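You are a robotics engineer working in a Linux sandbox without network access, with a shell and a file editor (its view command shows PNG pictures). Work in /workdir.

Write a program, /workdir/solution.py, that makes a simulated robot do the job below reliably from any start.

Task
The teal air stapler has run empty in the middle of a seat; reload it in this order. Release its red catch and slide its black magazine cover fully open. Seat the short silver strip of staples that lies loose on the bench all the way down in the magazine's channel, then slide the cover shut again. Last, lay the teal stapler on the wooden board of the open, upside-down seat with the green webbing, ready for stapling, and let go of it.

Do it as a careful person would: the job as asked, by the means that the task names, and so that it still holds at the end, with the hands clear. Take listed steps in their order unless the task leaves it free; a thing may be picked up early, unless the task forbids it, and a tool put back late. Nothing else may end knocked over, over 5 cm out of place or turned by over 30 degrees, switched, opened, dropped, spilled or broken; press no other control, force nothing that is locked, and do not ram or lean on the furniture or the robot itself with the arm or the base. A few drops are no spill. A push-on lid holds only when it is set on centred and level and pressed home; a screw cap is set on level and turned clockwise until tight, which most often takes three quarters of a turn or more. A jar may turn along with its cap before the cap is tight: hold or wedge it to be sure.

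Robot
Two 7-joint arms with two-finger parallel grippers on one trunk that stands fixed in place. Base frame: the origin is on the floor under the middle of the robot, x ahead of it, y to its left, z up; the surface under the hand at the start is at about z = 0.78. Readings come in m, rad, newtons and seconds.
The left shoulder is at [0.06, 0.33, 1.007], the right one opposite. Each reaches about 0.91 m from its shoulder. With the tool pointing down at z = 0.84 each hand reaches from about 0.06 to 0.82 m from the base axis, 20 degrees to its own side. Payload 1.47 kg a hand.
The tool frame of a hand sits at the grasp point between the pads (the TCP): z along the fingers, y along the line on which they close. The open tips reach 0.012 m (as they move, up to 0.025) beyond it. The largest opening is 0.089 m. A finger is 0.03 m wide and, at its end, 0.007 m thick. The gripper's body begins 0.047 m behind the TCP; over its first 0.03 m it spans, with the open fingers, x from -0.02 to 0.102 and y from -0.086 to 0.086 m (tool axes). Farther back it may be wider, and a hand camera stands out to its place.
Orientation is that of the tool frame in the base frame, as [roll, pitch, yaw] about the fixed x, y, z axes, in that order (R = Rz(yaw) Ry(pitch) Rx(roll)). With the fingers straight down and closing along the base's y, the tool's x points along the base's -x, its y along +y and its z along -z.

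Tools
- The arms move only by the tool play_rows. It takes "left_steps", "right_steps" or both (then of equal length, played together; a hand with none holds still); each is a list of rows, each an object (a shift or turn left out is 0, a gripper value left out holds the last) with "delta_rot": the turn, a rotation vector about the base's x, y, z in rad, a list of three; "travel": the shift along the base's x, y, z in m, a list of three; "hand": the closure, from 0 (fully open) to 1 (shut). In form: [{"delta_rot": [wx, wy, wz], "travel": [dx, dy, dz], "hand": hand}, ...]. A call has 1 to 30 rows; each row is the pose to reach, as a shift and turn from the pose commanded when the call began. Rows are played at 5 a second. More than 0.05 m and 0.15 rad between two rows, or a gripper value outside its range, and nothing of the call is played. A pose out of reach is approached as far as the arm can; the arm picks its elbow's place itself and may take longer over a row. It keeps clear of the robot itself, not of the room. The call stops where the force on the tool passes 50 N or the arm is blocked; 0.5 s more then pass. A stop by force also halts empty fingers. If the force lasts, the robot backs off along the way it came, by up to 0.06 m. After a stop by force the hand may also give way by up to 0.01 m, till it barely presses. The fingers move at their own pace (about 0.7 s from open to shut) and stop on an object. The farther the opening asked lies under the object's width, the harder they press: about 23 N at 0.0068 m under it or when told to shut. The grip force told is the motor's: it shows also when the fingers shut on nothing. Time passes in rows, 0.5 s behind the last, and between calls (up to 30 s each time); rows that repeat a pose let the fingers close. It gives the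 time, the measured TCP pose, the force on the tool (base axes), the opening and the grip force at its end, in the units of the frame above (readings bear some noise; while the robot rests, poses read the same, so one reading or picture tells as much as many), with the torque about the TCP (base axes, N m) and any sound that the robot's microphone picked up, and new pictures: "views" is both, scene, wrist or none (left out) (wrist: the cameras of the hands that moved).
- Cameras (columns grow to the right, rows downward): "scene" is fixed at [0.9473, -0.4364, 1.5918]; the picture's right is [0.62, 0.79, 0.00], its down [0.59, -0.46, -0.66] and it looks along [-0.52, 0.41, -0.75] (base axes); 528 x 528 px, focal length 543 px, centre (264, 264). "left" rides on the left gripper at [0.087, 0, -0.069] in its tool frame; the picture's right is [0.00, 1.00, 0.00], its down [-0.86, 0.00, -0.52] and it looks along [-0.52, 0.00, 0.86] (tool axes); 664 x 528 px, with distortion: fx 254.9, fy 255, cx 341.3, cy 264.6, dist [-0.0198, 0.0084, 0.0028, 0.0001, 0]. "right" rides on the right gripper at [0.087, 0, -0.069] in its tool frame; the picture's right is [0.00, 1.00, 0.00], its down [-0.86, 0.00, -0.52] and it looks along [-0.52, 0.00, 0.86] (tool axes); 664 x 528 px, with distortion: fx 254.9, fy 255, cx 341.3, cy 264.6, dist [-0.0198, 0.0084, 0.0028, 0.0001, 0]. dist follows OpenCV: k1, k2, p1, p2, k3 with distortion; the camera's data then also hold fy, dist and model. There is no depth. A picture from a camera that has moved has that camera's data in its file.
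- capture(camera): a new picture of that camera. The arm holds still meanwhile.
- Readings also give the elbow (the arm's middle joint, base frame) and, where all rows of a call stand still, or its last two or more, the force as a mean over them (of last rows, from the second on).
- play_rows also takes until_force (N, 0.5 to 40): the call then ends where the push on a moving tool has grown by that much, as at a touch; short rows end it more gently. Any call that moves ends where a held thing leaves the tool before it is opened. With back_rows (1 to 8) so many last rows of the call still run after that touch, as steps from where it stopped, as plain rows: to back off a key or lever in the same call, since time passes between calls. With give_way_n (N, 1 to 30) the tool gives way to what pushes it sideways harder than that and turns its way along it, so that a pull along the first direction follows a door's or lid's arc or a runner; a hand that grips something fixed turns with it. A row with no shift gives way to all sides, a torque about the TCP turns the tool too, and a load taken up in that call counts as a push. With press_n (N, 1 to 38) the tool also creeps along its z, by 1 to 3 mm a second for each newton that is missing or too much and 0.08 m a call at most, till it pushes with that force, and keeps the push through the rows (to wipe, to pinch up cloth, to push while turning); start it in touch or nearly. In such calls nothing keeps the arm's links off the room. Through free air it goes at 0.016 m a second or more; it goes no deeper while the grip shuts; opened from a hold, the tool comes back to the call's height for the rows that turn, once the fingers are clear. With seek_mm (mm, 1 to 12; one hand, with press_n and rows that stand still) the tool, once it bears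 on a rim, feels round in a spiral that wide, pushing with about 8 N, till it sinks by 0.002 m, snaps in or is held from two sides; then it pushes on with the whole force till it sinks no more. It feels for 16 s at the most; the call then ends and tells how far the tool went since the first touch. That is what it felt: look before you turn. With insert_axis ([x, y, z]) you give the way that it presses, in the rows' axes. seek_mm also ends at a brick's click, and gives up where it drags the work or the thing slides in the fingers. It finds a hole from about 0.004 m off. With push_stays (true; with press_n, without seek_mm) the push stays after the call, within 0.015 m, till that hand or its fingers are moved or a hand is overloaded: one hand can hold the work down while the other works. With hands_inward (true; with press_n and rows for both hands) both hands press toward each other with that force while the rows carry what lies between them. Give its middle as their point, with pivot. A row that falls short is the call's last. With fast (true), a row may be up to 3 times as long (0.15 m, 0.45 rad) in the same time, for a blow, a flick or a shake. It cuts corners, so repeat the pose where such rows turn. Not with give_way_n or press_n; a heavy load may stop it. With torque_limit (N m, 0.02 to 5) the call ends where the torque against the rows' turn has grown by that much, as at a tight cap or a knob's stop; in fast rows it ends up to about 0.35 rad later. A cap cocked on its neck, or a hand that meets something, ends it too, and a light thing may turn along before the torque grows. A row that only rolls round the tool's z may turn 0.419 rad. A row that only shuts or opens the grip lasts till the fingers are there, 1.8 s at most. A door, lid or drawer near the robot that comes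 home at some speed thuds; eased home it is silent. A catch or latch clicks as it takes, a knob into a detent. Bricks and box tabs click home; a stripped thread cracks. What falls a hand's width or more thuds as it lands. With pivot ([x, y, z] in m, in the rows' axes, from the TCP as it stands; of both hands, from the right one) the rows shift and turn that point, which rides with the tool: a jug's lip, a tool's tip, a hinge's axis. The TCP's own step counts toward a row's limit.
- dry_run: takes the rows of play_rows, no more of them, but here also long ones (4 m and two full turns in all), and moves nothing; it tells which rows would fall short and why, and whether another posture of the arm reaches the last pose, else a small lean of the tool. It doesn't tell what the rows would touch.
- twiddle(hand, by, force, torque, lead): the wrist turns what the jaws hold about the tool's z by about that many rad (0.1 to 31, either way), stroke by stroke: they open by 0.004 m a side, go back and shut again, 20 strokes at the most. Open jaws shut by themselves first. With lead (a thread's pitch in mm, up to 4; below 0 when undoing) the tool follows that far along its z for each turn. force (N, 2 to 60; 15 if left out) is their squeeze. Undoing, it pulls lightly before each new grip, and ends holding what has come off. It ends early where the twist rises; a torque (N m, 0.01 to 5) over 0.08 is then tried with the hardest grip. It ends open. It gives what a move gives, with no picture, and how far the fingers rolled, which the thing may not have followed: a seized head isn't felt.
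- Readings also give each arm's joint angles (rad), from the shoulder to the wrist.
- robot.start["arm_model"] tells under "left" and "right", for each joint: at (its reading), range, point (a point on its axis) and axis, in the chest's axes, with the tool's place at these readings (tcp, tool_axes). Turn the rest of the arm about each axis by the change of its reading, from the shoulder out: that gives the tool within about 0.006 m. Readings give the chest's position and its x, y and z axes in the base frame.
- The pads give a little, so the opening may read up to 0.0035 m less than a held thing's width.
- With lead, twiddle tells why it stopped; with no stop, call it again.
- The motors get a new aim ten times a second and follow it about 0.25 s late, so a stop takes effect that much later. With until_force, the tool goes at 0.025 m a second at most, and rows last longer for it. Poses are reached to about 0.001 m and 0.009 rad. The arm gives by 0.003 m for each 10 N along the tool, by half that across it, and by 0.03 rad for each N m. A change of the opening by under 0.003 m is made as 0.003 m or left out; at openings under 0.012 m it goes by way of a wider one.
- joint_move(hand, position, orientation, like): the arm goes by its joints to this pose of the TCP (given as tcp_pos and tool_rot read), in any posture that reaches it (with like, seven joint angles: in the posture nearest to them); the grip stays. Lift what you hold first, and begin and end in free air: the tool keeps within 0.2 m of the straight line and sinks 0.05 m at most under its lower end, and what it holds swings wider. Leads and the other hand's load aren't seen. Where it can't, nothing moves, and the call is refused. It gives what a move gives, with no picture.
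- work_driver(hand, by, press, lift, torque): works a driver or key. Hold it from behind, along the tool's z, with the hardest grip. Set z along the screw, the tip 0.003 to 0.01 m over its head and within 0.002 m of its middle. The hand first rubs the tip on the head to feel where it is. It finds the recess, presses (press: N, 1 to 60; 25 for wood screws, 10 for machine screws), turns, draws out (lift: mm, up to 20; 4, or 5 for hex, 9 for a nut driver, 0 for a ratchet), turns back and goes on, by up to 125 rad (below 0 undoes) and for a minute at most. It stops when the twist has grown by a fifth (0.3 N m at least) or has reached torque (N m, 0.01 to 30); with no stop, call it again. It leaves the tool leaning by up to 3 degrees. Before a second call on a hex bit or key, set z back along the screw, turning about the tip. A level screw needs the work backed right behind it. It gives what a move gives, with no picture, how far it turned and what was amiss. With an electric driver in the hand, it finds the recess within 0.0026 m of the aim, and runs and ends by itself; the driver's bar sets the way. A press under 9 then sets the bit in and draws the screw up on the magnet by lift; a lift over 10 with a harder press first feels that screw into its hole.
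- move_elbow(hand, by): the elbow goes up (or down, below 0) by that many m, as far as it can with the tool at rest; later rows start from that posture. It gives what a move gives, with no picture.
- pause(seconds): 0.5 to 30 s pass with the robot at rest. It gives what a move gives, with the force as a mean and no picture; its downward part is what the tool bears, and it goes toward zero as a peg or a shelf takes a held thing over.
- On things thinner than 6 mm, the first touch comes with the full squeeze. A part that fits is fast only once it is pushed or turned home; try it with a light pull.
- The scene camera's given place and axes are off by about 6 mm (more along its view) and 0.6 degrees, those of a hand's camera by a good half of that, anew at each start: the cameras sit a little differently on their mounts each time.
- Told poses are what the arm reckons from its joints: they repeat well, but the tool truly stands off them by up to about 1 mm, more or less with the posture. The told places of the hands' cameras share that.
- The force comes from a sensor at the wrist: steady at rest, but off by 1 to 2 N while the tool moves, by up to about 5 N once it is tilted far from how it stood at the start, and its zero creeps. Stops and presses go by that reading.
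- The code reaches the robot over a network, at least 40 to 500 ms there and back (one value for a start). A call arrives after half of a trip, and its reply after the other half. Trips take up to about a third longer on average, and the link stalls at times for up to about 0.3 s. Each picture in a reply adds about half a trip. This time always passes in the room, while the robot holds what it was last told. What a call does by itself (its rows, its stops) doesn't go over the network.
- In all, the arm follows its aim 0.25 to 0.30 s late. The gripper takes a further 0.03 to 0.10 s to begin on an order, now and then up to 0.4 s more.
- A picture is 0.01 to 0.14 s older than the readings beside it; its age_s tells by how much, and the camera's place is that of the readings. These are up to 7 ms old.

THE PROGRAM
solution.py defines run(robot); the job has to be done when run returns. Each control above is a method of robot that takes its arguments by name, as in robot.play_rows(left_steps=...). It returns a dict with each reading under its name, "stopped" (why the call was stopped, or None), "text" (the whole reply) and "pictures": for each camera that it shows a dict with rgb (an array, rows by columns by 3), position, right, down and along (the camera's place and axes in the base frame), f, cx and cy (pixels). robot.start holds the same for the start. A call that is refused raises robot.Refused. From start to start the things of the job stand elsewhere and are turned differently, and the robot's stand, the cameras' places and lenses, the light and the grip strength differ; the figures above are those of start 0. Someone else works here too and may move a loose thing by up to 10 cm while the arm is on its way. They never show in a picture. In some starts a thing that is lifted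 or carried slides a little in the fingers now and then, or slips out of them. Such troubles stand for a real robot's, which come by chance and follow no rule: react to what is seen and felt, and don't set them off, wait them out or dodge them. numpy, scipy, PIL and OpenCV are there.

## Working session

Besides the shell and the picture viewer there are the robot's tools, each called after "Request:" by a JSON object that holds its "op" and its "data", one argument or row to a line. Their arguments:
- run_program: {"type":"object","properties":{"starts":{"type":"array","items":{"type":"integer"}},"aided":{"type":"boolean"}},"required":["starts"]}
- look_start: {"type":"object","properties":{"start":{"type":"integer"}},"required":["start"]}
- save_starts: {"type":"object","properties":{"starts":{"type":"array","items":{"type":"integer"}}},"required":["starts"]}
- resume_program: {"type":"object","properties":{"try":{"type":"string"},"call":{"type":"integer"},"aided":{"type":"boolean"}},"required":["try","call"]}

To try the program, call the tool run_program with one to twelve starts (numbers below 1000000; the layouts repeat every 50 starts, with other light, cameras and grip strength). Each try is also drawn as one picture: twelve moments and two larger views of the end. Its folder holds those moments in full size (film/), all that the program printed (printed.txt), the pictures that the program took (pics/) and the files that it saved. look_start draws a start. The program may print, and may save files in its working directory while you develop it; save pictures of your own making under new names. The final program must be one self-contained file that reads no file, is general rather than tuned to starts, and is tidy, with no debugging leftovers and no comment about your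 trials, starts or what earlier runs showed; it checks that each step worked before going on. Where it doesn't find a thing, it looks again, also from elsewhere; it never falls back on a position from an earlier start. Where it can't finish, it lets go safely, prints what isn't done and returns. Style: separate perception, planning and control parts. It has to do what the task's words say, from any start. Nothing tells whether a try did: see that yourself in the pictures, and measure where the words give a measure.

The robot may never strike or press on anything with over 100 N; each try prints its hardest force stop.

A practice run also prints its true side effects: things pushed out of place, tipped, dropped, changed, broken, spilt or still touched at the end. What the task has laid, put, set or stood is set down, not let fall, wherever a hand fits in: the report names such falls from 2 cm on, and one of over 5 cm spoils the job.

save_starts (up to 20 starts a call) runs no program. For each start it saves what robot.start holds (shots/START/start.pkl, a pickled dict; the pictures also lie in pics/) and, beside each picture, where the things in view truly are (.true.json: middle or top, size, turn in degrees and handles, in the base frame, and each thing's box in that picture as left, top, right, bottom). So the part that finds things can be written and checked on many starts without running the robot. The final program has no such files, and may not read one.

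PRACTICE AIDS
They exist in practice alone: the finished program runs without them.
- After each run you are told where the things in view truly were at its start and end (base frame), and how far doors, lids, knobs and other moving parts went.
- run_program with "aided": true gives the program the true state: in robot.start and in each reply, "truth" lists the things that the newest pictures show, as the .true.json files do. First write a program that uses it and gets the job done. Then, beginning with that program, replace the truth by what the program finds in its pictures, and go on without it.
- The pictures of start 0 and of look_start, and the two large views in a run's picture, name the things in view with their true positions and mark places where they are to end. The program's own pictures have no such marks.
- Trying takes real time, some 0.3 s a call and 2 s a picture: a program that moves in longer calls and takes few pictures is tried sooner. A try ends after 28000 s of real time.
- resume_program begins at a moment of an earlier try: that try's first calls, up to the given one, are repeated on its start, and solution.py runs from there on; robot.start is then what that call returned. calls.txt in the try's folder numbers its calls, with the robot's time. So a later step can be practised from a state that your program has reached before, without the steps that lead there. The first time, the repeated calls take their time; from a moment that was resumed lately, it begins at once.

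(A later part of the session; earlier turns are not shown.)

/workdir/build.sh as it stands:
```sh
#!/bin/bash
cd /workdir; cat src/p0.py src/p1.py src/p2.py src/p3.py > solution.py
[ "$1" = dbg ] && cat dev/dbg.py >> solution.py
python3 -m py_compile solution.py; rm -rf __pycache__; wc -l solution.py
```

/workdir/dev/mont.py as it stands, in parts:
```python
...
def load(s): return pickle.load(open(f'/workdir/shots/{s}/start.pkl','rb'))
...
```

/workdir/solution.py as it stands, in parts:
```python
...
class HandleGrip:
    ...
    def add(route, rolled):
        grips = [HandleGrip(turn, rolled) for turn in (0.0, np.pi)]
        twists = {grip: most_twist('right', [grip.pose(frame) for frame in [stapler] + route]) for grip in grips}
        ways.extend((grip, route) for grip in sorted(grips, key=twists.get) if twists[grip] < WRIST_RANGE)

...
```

Request:
{"op": "run_program", "data": {
  "starts": [257,461,512,564,616,667,718,769],
  "aided": true
}}

```text
start 257: the program ran to its end; ended at 299 s after 141 calls; force stops 0; side effects: none; picture: runs/034_start257/film.png
truly, at the start (base frame, m): magazine cover middle [0.61, -0.367, 0.813], slid to 0.0 (shut 0.0, open 0.095); staple strip middle [0.71, -0.39, 0.783], turned -28.0 degrees; teal stapler magazine top [0.617, -0.314, 0.797], turned -98.0 degrees; air stapler middle [0.558, -0.369, 0.803], turned -98.0 degrees; board of the open seat top [0.624, 0.258, 0.85], turned -121.0 degrees; teal stapler catch middle [0.576, -0.439, 0.816], slid to -0.0 (shut 0.0, open 0.01); stapler trigger middle [0.58, -0.322, 0.803], turned to -0.0 degrees (shut 0.0, open 17.0); loose thread middle [0.519, -0.005, 0.781]; loose thread middle [0.628, -0.05, 0.781]; seat cover edge middle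 [0.619, 0.26, 0.841], its own corners [[0.555, 0.578, 0.882], [0.301, 0.163, 0.882], [0.69, -0.038, 0.885], [0.919, 0.338, 0.886]], 36% lying open; loose thread middle [0.781, -0.513, 0.781]; open seat middle [0.622, 0.255, 0.817], turned -121.0 degrees
truly, at the end (base frame, m): magazine cover middle [0.8, 0.215, 0.883], slid to 0.0 (shut 0.0, open 0.095); teal stapler magazine top [0.827, 0.261, 0.867], turned -120.0 degrees; air stapler middle [0.751, 0.232, 0.873], turned -120.0 degrees; board of the open seat top [0.624, 0.258, 0.85], turned -121.0 degrees; seat wadding middle [0.429, 0.371, 0.841], its own corners [[0.505, 0.52, 0.852], [0.331, 0.25, 0.854], [0.331, 0.193, 0.829], [0.543, 0.539, 0.829]], 86% lying open; seat cover edge middle [0.62, 0.262, 0.841], its own corners [[0.555, 0.578, 0.882], [0.298, 0.163, 0.881], [0.692, -0.036, 0.885], [0.919, 0.338, 0.886]], 36% lying open; open seat middle [0.622, 0.255, 0.817], turned -121.0 degrees; air hose middle [0.475, -0.158, 0.719]; teal stapler catch middle [0.733, 0.166, 0.886], slid to 0.01 (shut 0.0, open 0.01); stapler trigger middle [0.79, 0.268, 0.873], turned to -0.0 degrees (shut 0.0, open 17.0)
truly, parts that move: magazine cover slides from 0 (shut) to 95 (open) mm: 0 at the start, 0 to 95 on the way, 0 at the end; teal stapler catch slides from 0 (shut) to 10 (open) mm: -0 at the start, -0 to 10 on the way, 10 at the end; stapler trigger turns from 0 (shut) to 17 (open) degrees: -0 at the start, -0 to -0 on the way, -0 at the end
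Done: find the things.
Done: put the stapler where both hands reach it.
Done: release the catch.
Done: open the cover.
Done: seat the strip.
Done: shut the cover.
Done: lay the stapler on the board.

start 461: the program ran to its end; ended at 302 s after 142 calls; force stops 0; side effects: none; picture: runs/034_start461/film.png
truly, at the start (base frame, m): magazine cover middle [0.543, -0.262, 0.813], slid to 0.0 (shut 0.0, open 0.095); staple strip middle [0.66, -0.29, 0.783], turned -28.0 degrees; teal stapler magazine top [0.527, -0.212, 0.797], turned -72.0 degrees; air stapler middle [0.497, -0.287, 0.803], turned -72.0 degrees; board of the open seat top [0.574, 0.358, 0.85], turned -121.0 degrees; loose thread middle [0.47, 0.095, 0.781]; teal stapler catch middle [0.544, -0.343, 0.816], slid to -0.0 (shut 0.0, open 0.01); loose thread middle [0.578, 0.05, 0.781]; stapler trigger middle [0.497, -0.235, 0.803], turned to -0.0 degrees (shut 0.0, open 17.0); loose thread middle [0.731, -0.413, 0.781]; loose thread middle [0.739, 0.05, 0.781]; seat cover edge middle [0.569, 0.36, 0.841], its own corners [[0.505, 0.678, 0.882], [0.251, 0.263, 0.882], [0.64, 0.062, 0.885], [0.869, 0.438, 0.886]], 36% lying open; seat standing on its edge middle [0.651, -0.782, 1.022], turned -57.0 degrees; open seat middle [0.572, 0.355, 0.817], turned -121.0 degrees; flat screwdriver middle [0.767, -0.324, 0.791], turned 132.0 degrees; loose thread middle [0.799, 0.145, 0.781]
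truly, at the end (base frame, m): magazine cover middle [0.751, 0.316, 0.883], slid to 0.0 (shut 0.0, open 0.095); teal stapler magazine top [0.777, 0.362, 0.867], turned -119.0 degrees; air stapler middle [0.702, 0.333, 0.873], turned -119.0 degrees; board of the open seat top [0.574, 0.358, 0.85], turned -121.0 degrees; seat wadding middle [0.379, 0.471, 0.841], its own corners [[0.455, 0.62, 0.852], [0.281, 0.35, 0.854], [0.281, 0.293, 0.829], [0.493, 0.639, 0.829]], 86% lying open; seat cover edge middle [0.569, 0.36, 0.841], its own corners [[0.505, 0.678, 0.882], [0.249, 0.263, 0.881], [0.641, 0.062, 0.885], [0.869, 0.438, 0.886]], 34% lying open; open seat middle [0.572, 0.355, 0.817], turned -121.0 degrees; teal stapler catch middle [0.684, 0.266, 0.886], slid to 0.01 (shut 0.0, open 0.01); stapler trigger middle [0.74, 0.368, 0.873], turned to -0.0 degrees (shut 0.0, open 17.0); seat standing on its edge middle [0.651, -0.782, 1.022], turned -57.0 degrees
truly, parts that move: magazine cover slides from 0 (shut) to 95 (open) mm: 0 at the start, 0 to 95 on the way, 0 at the end; teal stapler catch slides from 0 (shut) to 10 (open) mm: -0 at the start, -0 to 10 on the way, 10 at the end; stapler trigger turns from 0 (shut) to 17 (open) degrees: -0 at the start, -0 to -0 on the way, -0 at the end
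Done: find the things.
Done: put the stapler where both hands reach it.
Done: release the catch.
Done: open the cover.
Done: seat the strip.
Done: shut the cover.
Done: lay the stapler on the board.

start 512: the program ran to its end; ended at 280 s after 143 calls; force stops 0; side effects: none; picture: runs/034_start512/film.png
truly, at the start (base frame, m): magazine cover middle [0.556, -0.294, 0.813], slid to 0.0 (shut 0.0, open 0.095); staple strip middle [0.66, -0.34, 0.783], turned -28.0 degrees; teal stapler magazine top [0.57, -0.243, 0.797], turned -106.0 degrees; air stapler middle [0.504, -0.289, 0.803], turned -106.0 degrees; board of the open seat top [0.574, 0.308, 0.85], turned -121.0 degrees; loose thread middle [0.469, 0.045, 0.781]; teal stapler catch middle [0.512, -0.361, 0.816], slid to -0.0 (shut 0.0, open 0.01); loose thread middle [0.578, 0.0, 0.781]; stapler trigger middle [0.532, -0.246, 0.803], turned to -0.0 degrees (shut 0.0, open 17.0); seat cover edge middle [0.569, 0.31, 0.841], its own corners [[0.505, 0.628, 0.882], [0.251, 0.213, 0.882], [0.64, 0.012, 0.885], [0.869, 0.388, 0.886]], 36% lying open; open seat middle [0.572, 0.305, 0.817], turned -121.0 degrees; seat wadding middle [0.379, 0.421, 0.841], its own corners [[0.455, 0.57, 0.852], [0.281, 0.3, 0.854], [0.281, 0.243, 0.829], [0.493, 0.589, 0.829]], 86% lying open
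truly, at the end (base frame, m): magazine cover middle [0.755, 0.259, 0.883], slid to 0.0 (shut 0.0, open 0.095); teal stapler magazine top [0.781, 0.305, 0.867], turned -120.0 degrees; air stapler middle [0.706, 0.277, 0.873], turned -120.0 degrees; board of the open seat top [0.574, 0.308, 0.85], turned -121.0 degrees; seat wadding middle [0.379, 0.421, 0.841], its own corners [[0.455, 0.57, 0.852], [0.281, 0.3, 0.854], [0.281, 0.243, 0.829], [0.493, 0.589, 0.829]], 86% lying open; seat cover edge middle [0.57, 0.312, 0.84], its own corners [[0.505, 0.628, 0.882], [0.249, 0.213, 0.881], [0.642, 0.014, 0.885], [0.869, 0.388, 0.886]], 37% lying open; open seat middle [0.572, 0.305, 0.817], turned -121.0 degrees; teal stapler catch middle [0.687, 0.211, 0.886], slid to 0.01 (shut 0.0, open 0.01); stapler trigger middle [0.745, 0.312, 0.873], turned to -0.0 degrees (shut 0.0, open 17.0)
truly, parts that move: magazine cover slides from 0 (shut) to 95 (open) mm: 0 at the start, 0 to 95 on the way, 0 at the end; teal stapler catch slides from 0 (shut) to 10 (open) mm: -0 at the start, -0 to 10 on the way, 10 at the end; stapler trigger turns from 0 (shut) to 17 (open) degrees: -0 at the start, -0 to -0 on the way, -0 at the end
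Done: find the things.
Done: put the stapler where both hands reach it.
Done: release the catch.
Done: open the cover.
Done: seat the strip.
Done: shut the cover.
Done: lay the stapler on the board.

start 564: the program ran to its end; ended at 304 s after 159 calls; force stops 0; side effects: none; picture: runs/034_start564/film.png
truly, at the start (base frame, m): magazine cover middle [0.672, -0.134, 0.813], slid to 0.0 (shut 0.0, open 0.095); staple strip middle [0.71, -0.29, 0.783], turned -28.0 degrees; teal stapler magazine top [0.724, -0.131, 0.797], turned -176.0 degrees; air stapler middle [0.659, -0.084, 0.803], turned -176.0 degrees; board of the open seat top [0.624, 0.358, 0.85], turned -121.0 degrees; loose thread middle [0.52, 0.095, 0.781]; teal stapler catch middle [0.594, -0.116, 0.816], slid to -0.0 (shut 0.0, open 0.01); loose thread middle [0.628, 0.05, 0.781]; seat cover edge middle [0.619, 0.36, 0.841], its own corners [[0.555, 0.678, 0.882], [0.301, 0.263, 0.882], [0.69, 0.062, 0.885], [0.919, 0.438, 0.886]], 36% lying open; seat wadding middle [0.429, 0.471, 0.841], its own corners [[0.505, 0.62, 0.852], [0.331, 0.35, 0.854], [0.331, 0.293, 0.829], [0.543, 0.639, 0.829]], 86% lying open; open seat middle [0.622, 0.355, 0.817], turned -121.0 degrees
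truly, at the end (base frame, m): magazine cover middle [0.802, 0.312, 0.883], slid to 0.0 (shut 0.0, open 0.095); teal stapler magazine top [0.829, 0.358, 0.867], turned -120.0 degrees; air stapler middle [0.753, 0.33, 0.873], turned -120.0 degrees; board of the open seat top [0.624, 0.358, 0.85], turned -121.0 degrees; seat wadding middle [0.429, 0.471, 0.841], its own corners [[0.505, 0.62, 0.852], [0.331, 0.35, 0.854], [0.331, 0.293, 0.829], [0.543, 0.639, 0.829]], 86% lying open; seat cover edge middle [0.619, 0.36, 0.841], its own corners [[0.555, 0.678, 0.882], [0.301, 0.263, 0.882], [0.69, 0.062, 0.885], [0.919, 0.438, 0.886]], 37% lying open; open seat middle [0.622, 0.355, 0.817], turned -121.0 degrees; teal stapler catch middle [0.734, 0.264, 0.886], slid to 0.01 (shut 0.0, open 0.01); stapler trigger middle [0.792, 0.365, 0.873], turned to -0.0 degrees (shut 0.0, open 17.0)
truly, parts that move: magazine cover slides from 0 (shut) to 95 (open) mm: 0 at the start, 0 to 95 on the way, 0 at the end; teal stapler catch slides from 0 (shut) to 10 (open) mm: -0 at the start, -0 to 10 on the way, 10 at the end; stapler trigger turns from 0 (shut) to 17 (open) degrees: -0 at the start, -0 to -0 on the way, -0 at the end
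Done: find the things.
Done: put the stapler where both hands reach it.
Done: release the catch.
Done: open the cover.
Done: seat the strip.
Done: shut the cover.
Done: lay the stapler on the board.

start 616: the program ran to its end; ended at 326 s after 145 calls; force stops 0; side effects: none; picture: runs/034_start616/film.png
truly, at the start (base frame, m): magazine cover middle [0.469, -0.386, 0.813], slid to 0.0 (shut 0.0, open 0.095); staple strip middle [0.61, -0.34, 0.783], turned -28.0 degrees; teal stapler magazine top [0.506, -0.349, 0.797], turned -136.0 degrees; air stapler middle [0.426, -0.356, 0.803], turned -136.0 degrees; board of the open seat top [0.524, 0.308, 0.85], turned -121.0 degrees; teal stapler catch middle [0.397, -0.422, 0.816], slid to -0.0 (shut 0.0, open 0.01); stapler trigger middle [0.473, -0.333, 0.803], turned to -0.0 degrees (shut 0.0, open 17.0); loose thread middle [0.419, 0.045, 0.781]; loose thread middle [0.528, 0.0, 0.781]; loose thread middle [0.681, -0.463, 0.781]; seat standing on its edge middle [0.602, -0.832, 1.022], turned -57.0 degrees; flat screwdriver middle [0.717, -0.374, 0.791], turned 132.0 degrees
truly, at the end (base frame, m): magazine cover middle [0.703, 0.26, 0.883], slid to 0.0 (shut 0.0, open 0.095); teal stapler magazine top [0.73, 0.305, 0.867], turned -121.0 degrees; air stapler middle [0.655, 0.278, 0.873], turned -121.0 degrees; board of the open seat top [0.524, 0.308, 0.85], turned -121.0 degrees; seat wadding middle [0.329, 0.421, 0.841], its own corners [[0.405, 0.57, 0.852], [0.231, 0.3, 0.854], [0.231, 0.243, 0.829], [0.442, 0.589, 0.829]], 86% lying open; seat cover edge middle [0.518, 0.309, 0.839], its own corners [[0.455, 0.628, 0.882], [0.207, 0.212, 0.883], [0.581, 0.016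, 0.883], [0.819, 0.388, 0.886]], 42% lying open; open seat middle [0.522, 0.305, 0.817], turned -121.0 degrees; teal stapler catch middle [0.634, 0.212, 0.886], slid to 0.01 (shut 0.0, open 0.01); stapler trigger middle [0.694, 0.312, 0.873], turned to -0.0 degrees (shut 0.0, open 17.0); loose thread middle [0.681, -0.463, 0.781]; flat screwdriver middle [0.717, -0.374, 0.791], turned 132.0 degrees; seat standing on its edge middle [0.602, -0.832, 1.022], turned -57.0 degrees; air hose middle [0.384, -0.129, 0.714]
truly, parts that move: magazine cover slides from 0 (shut) to 95 (open) mm: 0 at the start, 0 to 95 on the way, 0 at the end; teal stapler catch slides from 0 (shut) to 10 (open) mm: -0 at the start, -0 to 10 on the way, 10 at the end; stapler trigger turns from 0 (shut) to 17 (open) degrees: -0 at the start, -0 to -0 on the way, -0 at the end
Done: find the things.
Done: put the stapler where both hands reach it.
Done: release the catch.
Done: open the cover.
Done: seat the strip.
Done: shut the cover.
Done: lay the stapler on the board.

start 667: the program ran to its end; ended at 319 s after 146 calls; force stops 0; side effects: none; picture: runs/034_start667/film.png
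truly, at the start (base frame, m): magazine cover middle [0.558, -0.27, 0.813], slid to 0.0 (shut 0.0, open 0.095); staple strip middle [0.66, -0.34, 0.783], turned -28.0 degrees; teal stapler magazine top [0.554, -0.217, 0.797], turned -85.0 degrees; air stapler middle [0.509, -0.283, 0.803], turned -85.0 degrees; board of the open seat top [0.574, 0.308, 0.85], turned -121.0 degrees; loose thread middle [0.469, 0.045, 0.781]; teal stapler catch middle [0.541, -0.348, 0.816], slid to -0.0 (shut 0.0, open 0.01); loose thread middle [0.578, 0.0, 0.781]; stapler trigger middle [0.52, -0.233, 0.803], turned to -0.0 degrees (shut 0.0, open 17.0); seat cover edge middle [0.569, 0.31, 0.841], its own corners [[0.505, 0.628, 0.882], [0.251, 0.213, 0.882], [0.64, 0.012, 0.885], [0.869, 0.388, 0.886]], 36% lying open; open seat middle [0.572, 0.305, 0.817], turned -121.0 degrees
truly, at the end (base frame, m): magazine cover middle [0.75, 0.263, 0.883], slid to 0.0 (shut 0.0, open 0.095); teal stapler magazine top [0.777, 0.308, 0.867], turned -121.0 degrees; air stapler middle [0.701, 0.281, 0.873], turned -121.0 degrees; board of the open seat top [0.574, 0.308, 0.85], turned -121.0 degrees; seat wadding middle [0.379, 0.421, 0.841], its own corners [[0.455, 0.57, 0.852], [0.281, 0.3, 0.854], [0.281, 0.243, 0.829], [0.492, 0.589, 0.829]], 86% lying open; seat cover edge middle [0.57, 0.311, 0.841], its own corners [[0.505, 0.628, 0.882], [0.249, 0.213, 0.881], [0.641, 0.012, 0.885], [0.869, 0.388, 0.886]], 34% lying open; open seat middle [0.572, 0.305, 0.817], turned -121.0 degrees; teal stapler catch middle [0.682, 0.215, 0.886], slid to 0.01 (shut 0.0, open 0.01); stapler trigger middle [0.74, 0.316, 0.873], turned to -0.0 degrees (shut 0.0, open 17.0)
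truly, parts that move: magazine cover slides from 0 (shut) to 95 (open) mm: 0 at the start, 0 to 95 on the way, 0 at the end; teal stapler catch slides from 0 (shut) to 10 (open) mm: -0 at the start, -0 to 10 on the way, 10 at the end; stapler trigger turns from 0 (shut) to 17 (open) degrees: -0 at the start, -0 to -0 on the way, -0 at the end
Done: find the things.
Done: put the stapler where both hands reach it.
Done: release the catch.
Done: open the cover.
Done: seat the strip.
Done: shut the cover.
Done: lay the stapler on the board.

start 718: the program ran to its end; ended at 301 s after 142 calls; force stops 0; side effects: none; picture: runs/034_start718/film.png
truly, at the start (base frame, m): magazine cover middle [0.548, -0.302, 0.813], slid to 0.0 (shut 0.0, open 0.095); staple strip middle [0.71, -0.34, 0.783], turned -28.0 degrees; teal stapler magazine top [0.599, -0.291, 0.797], turned -168.0 degrees; air stapler middle [0.528, -0.254, 0.803], turned -168.0 degrees; board of the open seat top [0.624, 0.308, 0.85], turned -121.0 degrees; teal stapler catch middle [0.468, -0.294, 0.816], slid to -0.0 (shut 0.0, open 0.01); loose thread middle [0.519, 0.045, 0.781]; loose thread middle [0.628, 0.0, 0.781]; stapler trigger middle [0.58, -0.259, 0.803], turned to -0.0 degrees (shut 0.0, open 17.0); seat cover edge middle [0.619, 0.31, 0.841], its own corners [[0.555, 0.628, 0.882], [0.301, 0.213, 0.882], [0.69, 0.012, 0.885], [0.919, 0.388, 0.886]], 36% lying open; open seat middle [0.622, 0.305, 0.817], turned -121.0 degrees; seat wadding middle [0.429, 0.421, 0.841], its own corners [[0.505, 0.57, 0.852], [0.331, 0.3, 0.854], [0.331, 0.243, 0.829], [0.542, 0.589, 0.829]], 86% lying open
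truly, at the end (base frame, m): magazine cover middle [0.803, 0.262, 0.883], slid to -0.0 (shut 0.0, open 0.095); teal stapler magazine top [0.83, 0.307, 0.867], turned -121.0 degrees; air stapler middle [0.755, 0.28, 0.873], turned -121.0 degrees; board of the open seat top [0.624, 0.308, 0.85], turned -121.0 degrees; seat wadding middle [0.429, 0.421, 0.841], its own corners [[0.505, 0.57, 0.852], [0.331, 0.3, 0.854], [0.331, 0.243, 0.829], [0.542, 0.589, 0.829]], 86% lying open; seat cover edge middle [0.618, 0.309, 0.84], its own corners [[0.555, 0.628, 0.882], [0.302, 0.213, 0.882], [0.687, 0.017, 0.885], [0.919, 0.388, 0.886]], 38% lying open; open seat middle [0.622, 0.305, 0.817], turned -121.0 degrees; teal stapler catch middle [0.735, 0.214, 0.886], slid to 0.01 (shut 0.0, open 0.01); stapler trigger middle [0.793, 0.314, 0.873], turned to -0.0 degrees (shut 0.0, open 17.0)
truly, parts that move: magazine cover slides from 0 (shut) to 95 (open) mm: 0 at the start, 0 to 95 on the way, -0 at the end; teal stapler catch slides from 0 (shut) to 10 (open) mm: -0 at the start, -0 to 10 on the way, 10 at the end; stapler trigger turns from 0 (shut) to 17 (open) degrees: -0 at the start, -0 to -0 on the way, -0 at the end
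Done: find the things.
Done: put the stapler where both hands reach it.
Done: release the catch.
Done: open the cover.
Done: seat the strip.
Done: shut the cover.
Done: lay the stapler on the board.

start 769: the program ran to its end; ended at 310 s after 147 calls; force stops 0; side effects: none; picture: runs/034_start769/film.png
truly, at the start (base frame, m): magazine cover middle [0.439, -0.139, 0.813], slid to 0.0 (shut 0.0, open 0.095); staple strip middle [0.61, -0.29, 0.783], turned -28.0 degrees; teal stapler magazine top [0.434, -0.191, 0.797], turned 84.0 degrees; air stapler middle [0.491, -0.135, 0.803], turned 84.0 degrees; board of the open seat top [0.524, 0.358, 0.85], turned -121.0 degrees; loose thread middle [0.42, 0.095, 0.781]; teal stapler catch middle [0.471, -0.065, 0.816], slid to -0.0 (shut 0.0, open 0.01); loose thread middle [0.528, 0.05, 0.781]; stapler trigger middle [0.47, -0.182, 0.803], turned to -0.0 degrees (shut 0.0, open 17.0); seat cover edge middle [0.519, 0.36, 0.841], its own corners [[0.455, 0.678, 0.882], [0.201, 0.263, 0.882], [0.59, 0.062, 0.885], [0.819, 0.438, 0.886]], 36% lying open; open seat middle [0.522, 0.355, 0.817], turned -121.0 degrees; seat wadding middle [0.329, 0.471, 0.841], its own corners [[0.405, 0.62, 0.852], [0.231, 0.35, 0.854], [0.231, 0.293, 0.829], [0.443, 0.639, 0.829]], 86% lying open
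truly, at the end (base frame, m): magazine cover middle [0.702, 0.312, 0.883], slid to 0.0 (shut 0.0, open 0.095); teal stapler magazine top [0.731, 0.356, 0.867], turned -123.0 degrees; air stapler middle [0.655, 0.331, 0.873], turned -123.0 degrees; board of the open seat top [0.524, 0.358, 0.85], turned -121.0 degrees; seat cover edge middle [0.518, 0.359, 0.84], its own corners [[0.455, 0.678, 0.882], [0.204, 0.263, 0.882], [0.584, 0.065, 0.884], [0.819, 0.438, 0.886]], 40% lying open; seat wadding middle [0.329, 0.471, 0.841], its own corners [[0.405, 0.62, 0.852], [0.231, 0.35, 0.854], [0.231, 0.293, 0.829], [0.443, 0.639, 0.829]], 86% lying open; open seat middle [0.522, 0.355, 0.817], turned -121.0 degrees; teal stapler catch middle [0.632, 0.266, 0.886], slid to 0.01 (shut 0.0, open 0.01); stapler trigger middle [0.695, 0.365, 0.873], turned to -0.0 degrees (shut 0.0, open 17.0); seat standing on its edge middle [0.601, -0.782, 1.022], turned -57.0 degrees; flat screwdriver middle [0.717, -0.324, 0.791], turned 132.0 degrees
truly, parts that move: magazine cover slides from 0 (shut) to 95 (open) mm: 0 at the start, 0 to 95 on the way, 0 at the end; teal stapler catch slides from 0 (shut) to 10 (open) mm: -0 at the start, -0 to 10 on the way, 10 at the end; stapler trigger turns from 0 (shut) to 17 (open) degrees: -0 at the start, -0 to -0 on the way, -0 at the end
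Done: find the things.
Done: put the stapler where both hands reach it.
Done: release the catch.
Done: open the cover.
Done: seat the strip.
Done: shut the cover.
Done: lay the stapler on the board.
```

```bash
cd /workdir && cp src/p?.py dev/v2/ && cat dev/moved.py; python3 dev/moved.py 033; python3 dev/moved.py 034; for d in runs/034_*; do echo $d; grep -h -E "stapler False|OOR|out of reach|Trouble|thud|would fall" $d/trace.txt | cut -c1-260; done; python3 dev/tr.py 034_start564 0 75 | cut -c1-190
```

```text
import sys,glob,re,numpy as np
for d in sorted(glob.glob('/workdir/runs/'+sys.argv[1]+'*')):
    try: T=open(d+'/trace.txt').read()
    except Exception: continue
    s=int(d.split('start')[-1])
    import json
    import mont
    try: tr=mont.truth(s%50)
    except Exception as e: tr=None
    st=[eval(x) for x in re.findall(r"\('TRUE', (\[[^]]*\])",T)]
    fs=[(eval(a),eval(b)) for a,b in re.findall(r"fit_strip \(\((\[[^]]*\]), [-\d.]+\), \((\[[^]]*\])",T)]
    d1=np.subtract(st[0],tr['air stapler']['centre'])[:2] if tr else None
    d2=np.subtract(fs[-1][1],tr['staple strip']['centre'])[:2] if fs and tr and 'staple strip' in tr else None
    print(d.split('/')[-1],'stapler moved',d1 is not None and (d1*1000).round(),'strip moved',d2 is not None and (d2*1000).round(),'strip err',fs and (np.subtract(*fs[-1])[:2]*1000).round(1),len(fs))
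033_start102 stapler moved [0. 0.] strip moved [0. 0.] strip err [-1.  -0.2] 1
033_start154 stapler moved [0. 0.] strip moved [0. 0.] strip err [ 1.3 -0.1] 1
033_start205 stapler moved [0. 0.] strip moved [0. 0.] strip err [-0.9 -0.5] 1
033_start257 stapler moved [0. 0.] strip moved [0. 0.] strip err [-0.5 -0.5] 1
033_start308 stapler moved [0. 0.] strip moved [0. 0.] strip err [0.3 0.2] 1
033_start359 stapler moved [0. 0.] strip moved [0. 0.] strip err [ 0.3 -0.2] 1
033_start410 stapler moved [0. 0.] strip moved [0. 0.] strip err [ 0.4 -0.8] 1
033_start51 stapler moved [0. 0.] strip moved [0. 0.] strip err [0.3 0.8] 1
034_start257 stapler moved [0. 0.] strip moved [0. 0.] strip err [-0.8 -0.5] 1
034_start461 stapler moved [0. 0.] strip moved [0. 0.] strip err [-1.1 -0.1] 1
034_start512 stapler moved [0. 0.] strip moved [0. 0.] strip err [-0.4 -0.4] 1
034_start564 stapler moved [0. 0.] strip moved [0. 0.] strip err [ 1.4 -1. ] 1
034_start616 stapler moved [0. 0.] strip moved [0. 0.] strip err [ 0.8 -0.5] 1
034_start667 stapler moved [1. 0.] strip moved [0. 0.] strip err [-0.1  0.9] 1
034_start718 stapler moved [0. 0.] strip moved [0. 0.] strip err [ 0.  -0.9] 1
034_start769 stapler moved [0. 0.] strip moved [0. 0.] strip err [-0.8 -0.2] 1
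runs/034_start257
 229.9 push_knob play r [0.538, -0.2447, 0.8391] h-91 w0.0 g17 F [0.2, -1.2, 0.1] q [-1.8, -0.8, 1.8, 2.1, 0.9, 1.1, 1.1] stopped in row 13 (right hand): the force on the tool changed by as mu ['heard: thud']
runs/034_start461
runs/034_start512
runs/034_start564
runs/034_start616
 252.5 push_knob play r [0.4984, -0.2467, 0.8408] h-92 w0.0 g22 F [0.5, -1.4, 0.3] q [-1.7, -0.4, 1.8, 2.3, 0.5, 0.8, 1.4] stopped in row 18 (right hand): the force on the tool changed by as mu ['heard: thud']
runs/034_start667
runs/034_start718
 232.0 push_knob play r [0.5242, -0.2475, 0.8397] h-93 w0.0 g20 F [0.3, -1.8, 0.0] q [-2.2, -0.3, 2.4, 2.2, 0.3, 0.8, 1.6] stopped in row 16 (right hand): the force on the tool changed by as mu ['heard: thud']
runs/034_start769
== 034_start564
      calibrate [-1.9  2.3  3.1 -1.2 -2.8 -4.9]
      calibrate [-2.9  2.5 -3.4 -1.8  1.2  6.5]
      find_seat (([0.6157, 0.3562, 0.85], 60.5), array([0.12 , 0.106]), (0,))
   4.6 measure_seat play l [0.55, 0.2872, 1.1199] h-90 w88.7 g0 F [0.0, -0.1, 0.0]
      find_seat (([0.6212, 0.356, 0.85], 59.8), array([0.12 , 0.106]), (0,))
   8.7 park play l [0.4201, 0.3996, 1.0597] h0 w88.7 g0 F [0.1, -0.2, -0.1]
      plan_work_place ([0.48, -0.18, 0.78], -90.0)
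      turn_to_work 86.28364114112497
   dry every row is in reach
  15.6 take_stapler play r [0.6346, -0.063, 0.9396] h4 w54.7 g0 F [0.1, -0.3, -0.1]
      stapler True [ 0.6597 -0.0842  0.78  ] -176.4 cover -0.2 catch -0.4 ([64, 86, 26, 25], [64, 86, 26, 34]) ('TRUE', [0.659, -0.084, 0.803], -176.0, 0, 0.0, -0.0)
  17.2 take_stapler play r [0.6706, -0.0626, 0.8698] h4 w54.7 g0 F [0.5, -0.8, -0.1]
      stapler True [ 0.6599 -0.0839  0.78  ] -176.6 cover -0.1 catch None ([198, 108, 15, 20], [206, 108, 15, 38]) ('TRUE', [0.659, -0.084, 0.803], -176.0, 0, 0.0, -0.0)
  18.7 take_stapler play r [0.6706, -0.0607, 0.856] h3 w54.7 g0 F [0.2, 0.0, 0.2]
  19.6 take_stapler play r [0.6708, -0.0606, 0.8547] h3 w54.7 g0 F [0.0, 0.0, 0.2]
  20.6 take_stapler play r [0.6702, -0.0619, 0.8541] h4 w54.7 g0 F [-0.2, -0.1, 0.0]
  23.1 take_stapler play r [0.6709, -0.0607, 0.8105] h3 w54.7 g0 F [0.3, -0.3, 0.3]
  24.1 take_stapler play r [0.6704, -0.0615, 0.8108] h3 w36.7 g22 F [-2.4, -1.9, 1.0]
  25.2 shift_stapler play r [0.6701, -0.0609, 0.8155] h3 w36.7 g22 F [-0.9, -0.8, -7.5]
  29.1 shift_stapler play r [0.4809, -0.2043, 0.8265] h3 w37.3 g22 F [4.6, 2.8, 3.6]
  30.1 set_stapler_down play r [0.4786, -0.2051, 0.8267] h4 w37.3 g21 F [-0.6, -1.0, -3.3] TOUCH
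  31.2 let_go_of_stapler play r [0.4783, -0.2056, 0.8268] h3 w54.7 g0 F [0.1, 0.0, 0.4]
  32.7 let_go_of_stapler play r [0.4788, -0.206, 0.8715] h4 w54.7 g0 F [0.0, 0.1, 0.1]
  34.0 let_go_of_stapler play r [0.4792, -0.2056, 0.952] h4 w54.7 g0 F [0.0, 0.0, 0.4]
      turn_to_work 86.50495744970198
   dry every row is in reach
  36.4 take_stapler play r [0.4693, -0.1321, 0.9282] h3 w46.8 g0 F [0.3, 0.0, 0.4]
      stapler True [ 0.4794 -0.2263  0.78  ] -176.0 cover -0.1 catch 0.0 ([83, 54, 22, 21], [91, 56, 22, 30]) ('TRUE', [0.478, -0.226, 0.803], -176.0, 0, 0.0, -0.0)
  37.9 take_stapler play r [0.5145, -0.1638, 0.8679] h4 w46.8 g0 F [0.1, 0.1, 0.0]
      stapler True [ 0.4787 -0.2259  0.78  ] -176.1 cover 0.0 catch None ([76, 56, 10, 16], [90, 63, 10, 36]) ('TRUE', [0.478, -0.226, 0.803], -176.0, 0, 0.0, -0.0)
  39.4 take_stapler play r [0.5155, -0.1714, 0.8558] h4 w46.8 g0 F [0.4, 0.1, 0.3]
  40.3 take_stapler play r [0.515, -0.1707, 0.8561] h4 w46.8 g0 F [0.1, 0.1, 0.3]
  41.1 take_stapler play r [0.5156, -0.1713, 0.8549] h4 w46.8 g0 F [0.1, 0.1, 0.3]
  43.6 take_stapler play r [0.5162, -0.1938, 0.817] h4 w46.8 g0 F [0.2, 0.1, 0.3]
  45.3 take_stapler play r [0.5159, -0.194, 0.8169] h4 w36.0 g22 F [0.4, 0.4, 0.3]
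  47.1 shift_stapler play r [0.5165, -0.1939, 0.8564] h4 w36.0 g22 F [0.1, 0.2, -9.1]
  51.0 shift_stapler play r [0.4486, -0.1403, 0.8559] h89 w36.0 g22 F [0.3, 0.7, -9.5]
  55.0 set_stapler_down play r [0.4498, -0.1397, 0.8169] h90 w36.0 g22 F [0.2, 1.0, -7.7] TOUCH
  56.1 let_go_of_stapler play r [0.45, -0.1396, 0.8171] h90 w46.8 g0 F [0.5, 0.5, 0.6]
  57.6 let_go_of_stapler play r [0.4274, -0.1403, 0.8554] h90 w46.8 g0 F [0.5, 0.2, 0.6]
  58.9 let_go_of_stapler play r [0.3864, -0.1401, 0.9238] h90 w46.8 g0 F [0.5, 0.5, 0.8]
  65.5 inspect play r [0.4812, -0.1641, 0.9601] h-79 w53.6 g0 F [0.1, -0.2, 0.4]
  66.8 inspect play r [0.4882, -0.1654, 0.9606] h-90 w53.6 g0 F [-0.2, -0.1, 0.3]
      stapler True [ 0.4802 -0.1808  0.78  ] -90.8 cover -0.2 catch -0.1 ([41, 38, 35, 50], [41, 38, 35, 56]) ('TRUE', [0.479, -0.18, 0.803], -91.0, 0, 0.0, 0.0)
  67.9 inspect play r [0.4901, -0.1657, 0.9594] h-91 w53.6 g0 F [0.3, -0.2, 0.2]
      stapler True [ 0.4803 -0.1809  0.78  ] -90.8 cover -0.4 catch 0.0 ([33, 39, 35, 49], [33, 39, 35, 56]) ('TRUE', [0.479, -0.18, 0.803], -91.0, 0, 0.0, 0.0)
  70.0 steady_stapler play r [0.489, -0.2961, 0.9606] h-91 w53.6 g0 F [0.0, 0.1, 0.3]
  74.9 steady_stapler play l [0.4937, -0.0782, 0.8705] h89 w0.0 g18 F [0.0, -0.2, 0.2]
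```

```bash
cd /workdir && ls shots | head -3 && python3 - <<'EOF'
import json,glob
f=sorted(glob.glob('/workdir/shots/3/**/*scene.true.json',recursive=True))[0]
d=json.load(open(f))
for t in (d if isinstance(d,list) else d.get('things',d)):
    if any(k in t['name'] for k in ('board','magazine','air stapler','open seat','strip')): print(t)
EOF
```

```text
0
1
10
{'name': 'magazine cover', 'centre': [0.62, -0.077, 0.813], 'handles': [[0.669, -0.068, 0.82]], 'moves': 'slides', 'axis': [0.98, 0.18, 0.0], 'now': 0.0, 'shut_open': [0.0, 0.095], 'box': [208, 294, 222, 354]}
{'name': 'staple strip', 'centre': [0.71, -0.34, 0.783], 'size': [0.04, 0.012, 0.006], 'yaw': -28.0, 'tilt': 0, 'foot_top_z': [0.78, 0.786], 'box': [91, 351, 107, 367]}
{'name': 'teal stapler magazine', 'top': [0.568, -0.087, 0.797], 'size': [0.093, 0.009], 'yaw': 11.0}
{'name': 'air stapler', 'centre': [0.639, -0.125, 0.803], 'size': [0.253, 0.144, 0.046], 'yaw': 11.0, 'tilt': 0, 'foot_top_z': [0.78, 0.826], 'box': [162, 288, 223, 383]}
{'name': 'board of the open seat', 'top': [0.624, 0.308, 0.85], 'size': [0.42, 0.4], 'yaw': -121.0}
{'name': 'open seat', 'centre': [0.622, 0.305, 0.817], 'size': [0.482, 0.43, 0.074], 'yaw': -121.0, 'tilt': 0, 'foot_top_z': [0.78, 0.854], 'box': [253, 233, 506, 431]}
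```

View /workdir/runs/034_start564/film.png

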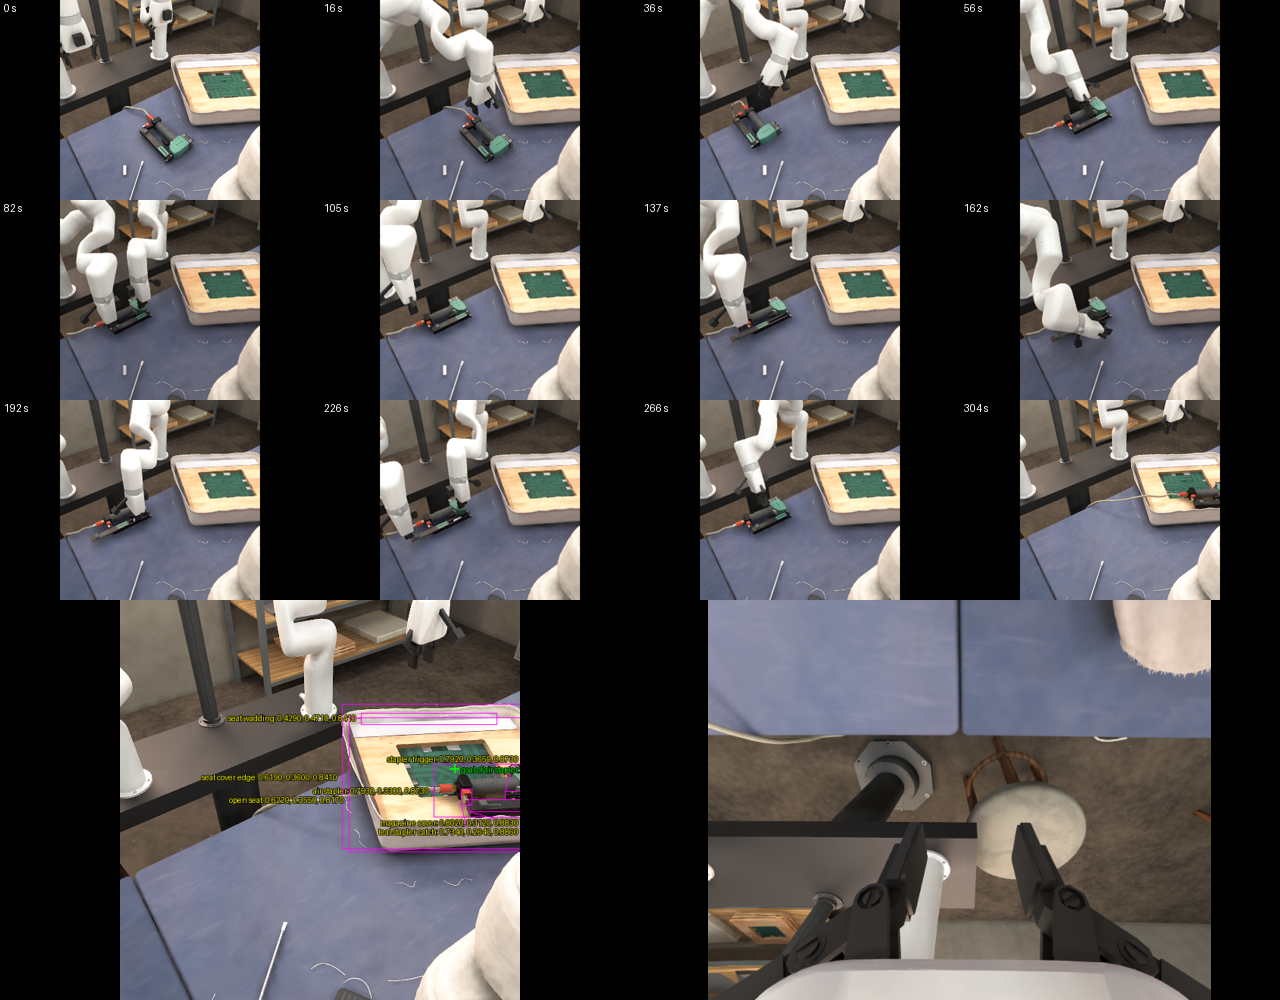

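```bash
cd /workdir && ./build.sh && (python3 -m pyflakes solution.py 2>&1 | head); awk 'length>120' solution.py; python3 - <<'EOF'
import ast,re
s=open('/workdir/solution.py').read()
t=ast.parse(s)
names=set()
for n in ast.walk(t):
    if isinstance(n,(ast.FunctionDef,ast.ClassDef)): names.add(n.name)
    if isinstance(n,(ast.Import,ast.ImportFrom)):
        for a in n.names: names.add(a.asname or a.name)
for n in t.body:
    if isinstance(n,ast.Assign):
        for x in ast.walk(n.targets[0]):
            if isinstance(x,ast.Name): names.add(x.id)
print([n for n in sorted(names) if len(re.findall(r'\b'+n+r'\b',s))<2])
print(re.findall(r'(?i).*(?:truth|open\(|trial|start \d|earlier run|debug|todo).*',s))
EOF
grep -n "#" solution.py | grep -v "# ===" | cut -c1-130; sed -n 340,350p solution.py
```

```text
1462 solution.py
python3.13: No module named pyflakes
[]
[]
21:# Geometry
109:# Perception: cameras and outline fitting
113:LEAST_EDGE = 9.0    # smallest colour step that counts as an edge
114:EDGE_NOISE = 1.5    # px; generous, as neighbouring edge points err alike
293:    values: np.ndarray      # the model's parameters
294:    doubts: np.ndarray      # their standard deviations
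296:    matched: np.ndarray     # for each solid: outline points that lie on an edge of the picture
297:    in_sight: np.ndarray    # for each solid: outline points that could be checked
346:# Perception: the things of the job
349:# The stapler lies on its side. In its frame x runs from the head to the hose, y from handle to magazine.
358:HANDLE_GRIP = MM * np.array([-40.0, -22.0, 23.0])    # on the handle's axis, beside the centre of mass
536:    padded: tuple = ()    # the quarter turns of the frame whose +y side has wadding on the wood
608:# Planning
612:EASY_STRETCH = 0.68     # from shoulder to wrist
614:WRIST_RANGE = 2.9       # of the last joint, either way
615:WORK_YAW = -np.pi / 2   # head to the left hand, hose and catch to the right hand
619:MOST_DROOP = np.radians(20)    # of the lifted stapler, if it is to clear the seat's rim
620:KNOB_TOP = 0.044        # of catch and cover
621:STRIP_YAW = -2.3        # around which the right wrist takes the strip at ease
622:STRIP_OPENING = 0.054   # of the right hand around the strip's ends
623:STRIP_BITE = 0.006      # how far the left hand's fingers lap over the strip's faces
834:# Control: arms and cameras
1011:# Control: the job
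1028:    # Looking ------------------------------------------------------------------------------------------
1108:    # Moving the stapler -------------------------------------------------------------------------------
1203:    # Catch and cover ----------------------------------------------------------------------------------
1259:    # The strip ----------------------------------------------------------------------------------------
1403:    # Onto the seat ------------------------------------------------------------------------------------
1423:    # Troubles -----------------------------------------------------------------------------------------
            for reaches in ((22, 14, 8, 4, 2, 2), (12, 8, 4, 2, 2))]
    fit = max(fits, key=lambda each: each.matched.sum())
    return fit.mount if (fit.matched > 0.55 * fit.in_sight).all() else None


# ======================================================================================================
# Perception: the things of the job
# ======================================================================================================

# The stapler lies on its side. In its frame x runs from the head to the hose, y from handle to magazine.
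HEAD_OUTLINE = MM * np.array([(-123.5, -49.6), (-126.7, 2.1), (-121.6, 31.5), (-100.4, 32.0),
```

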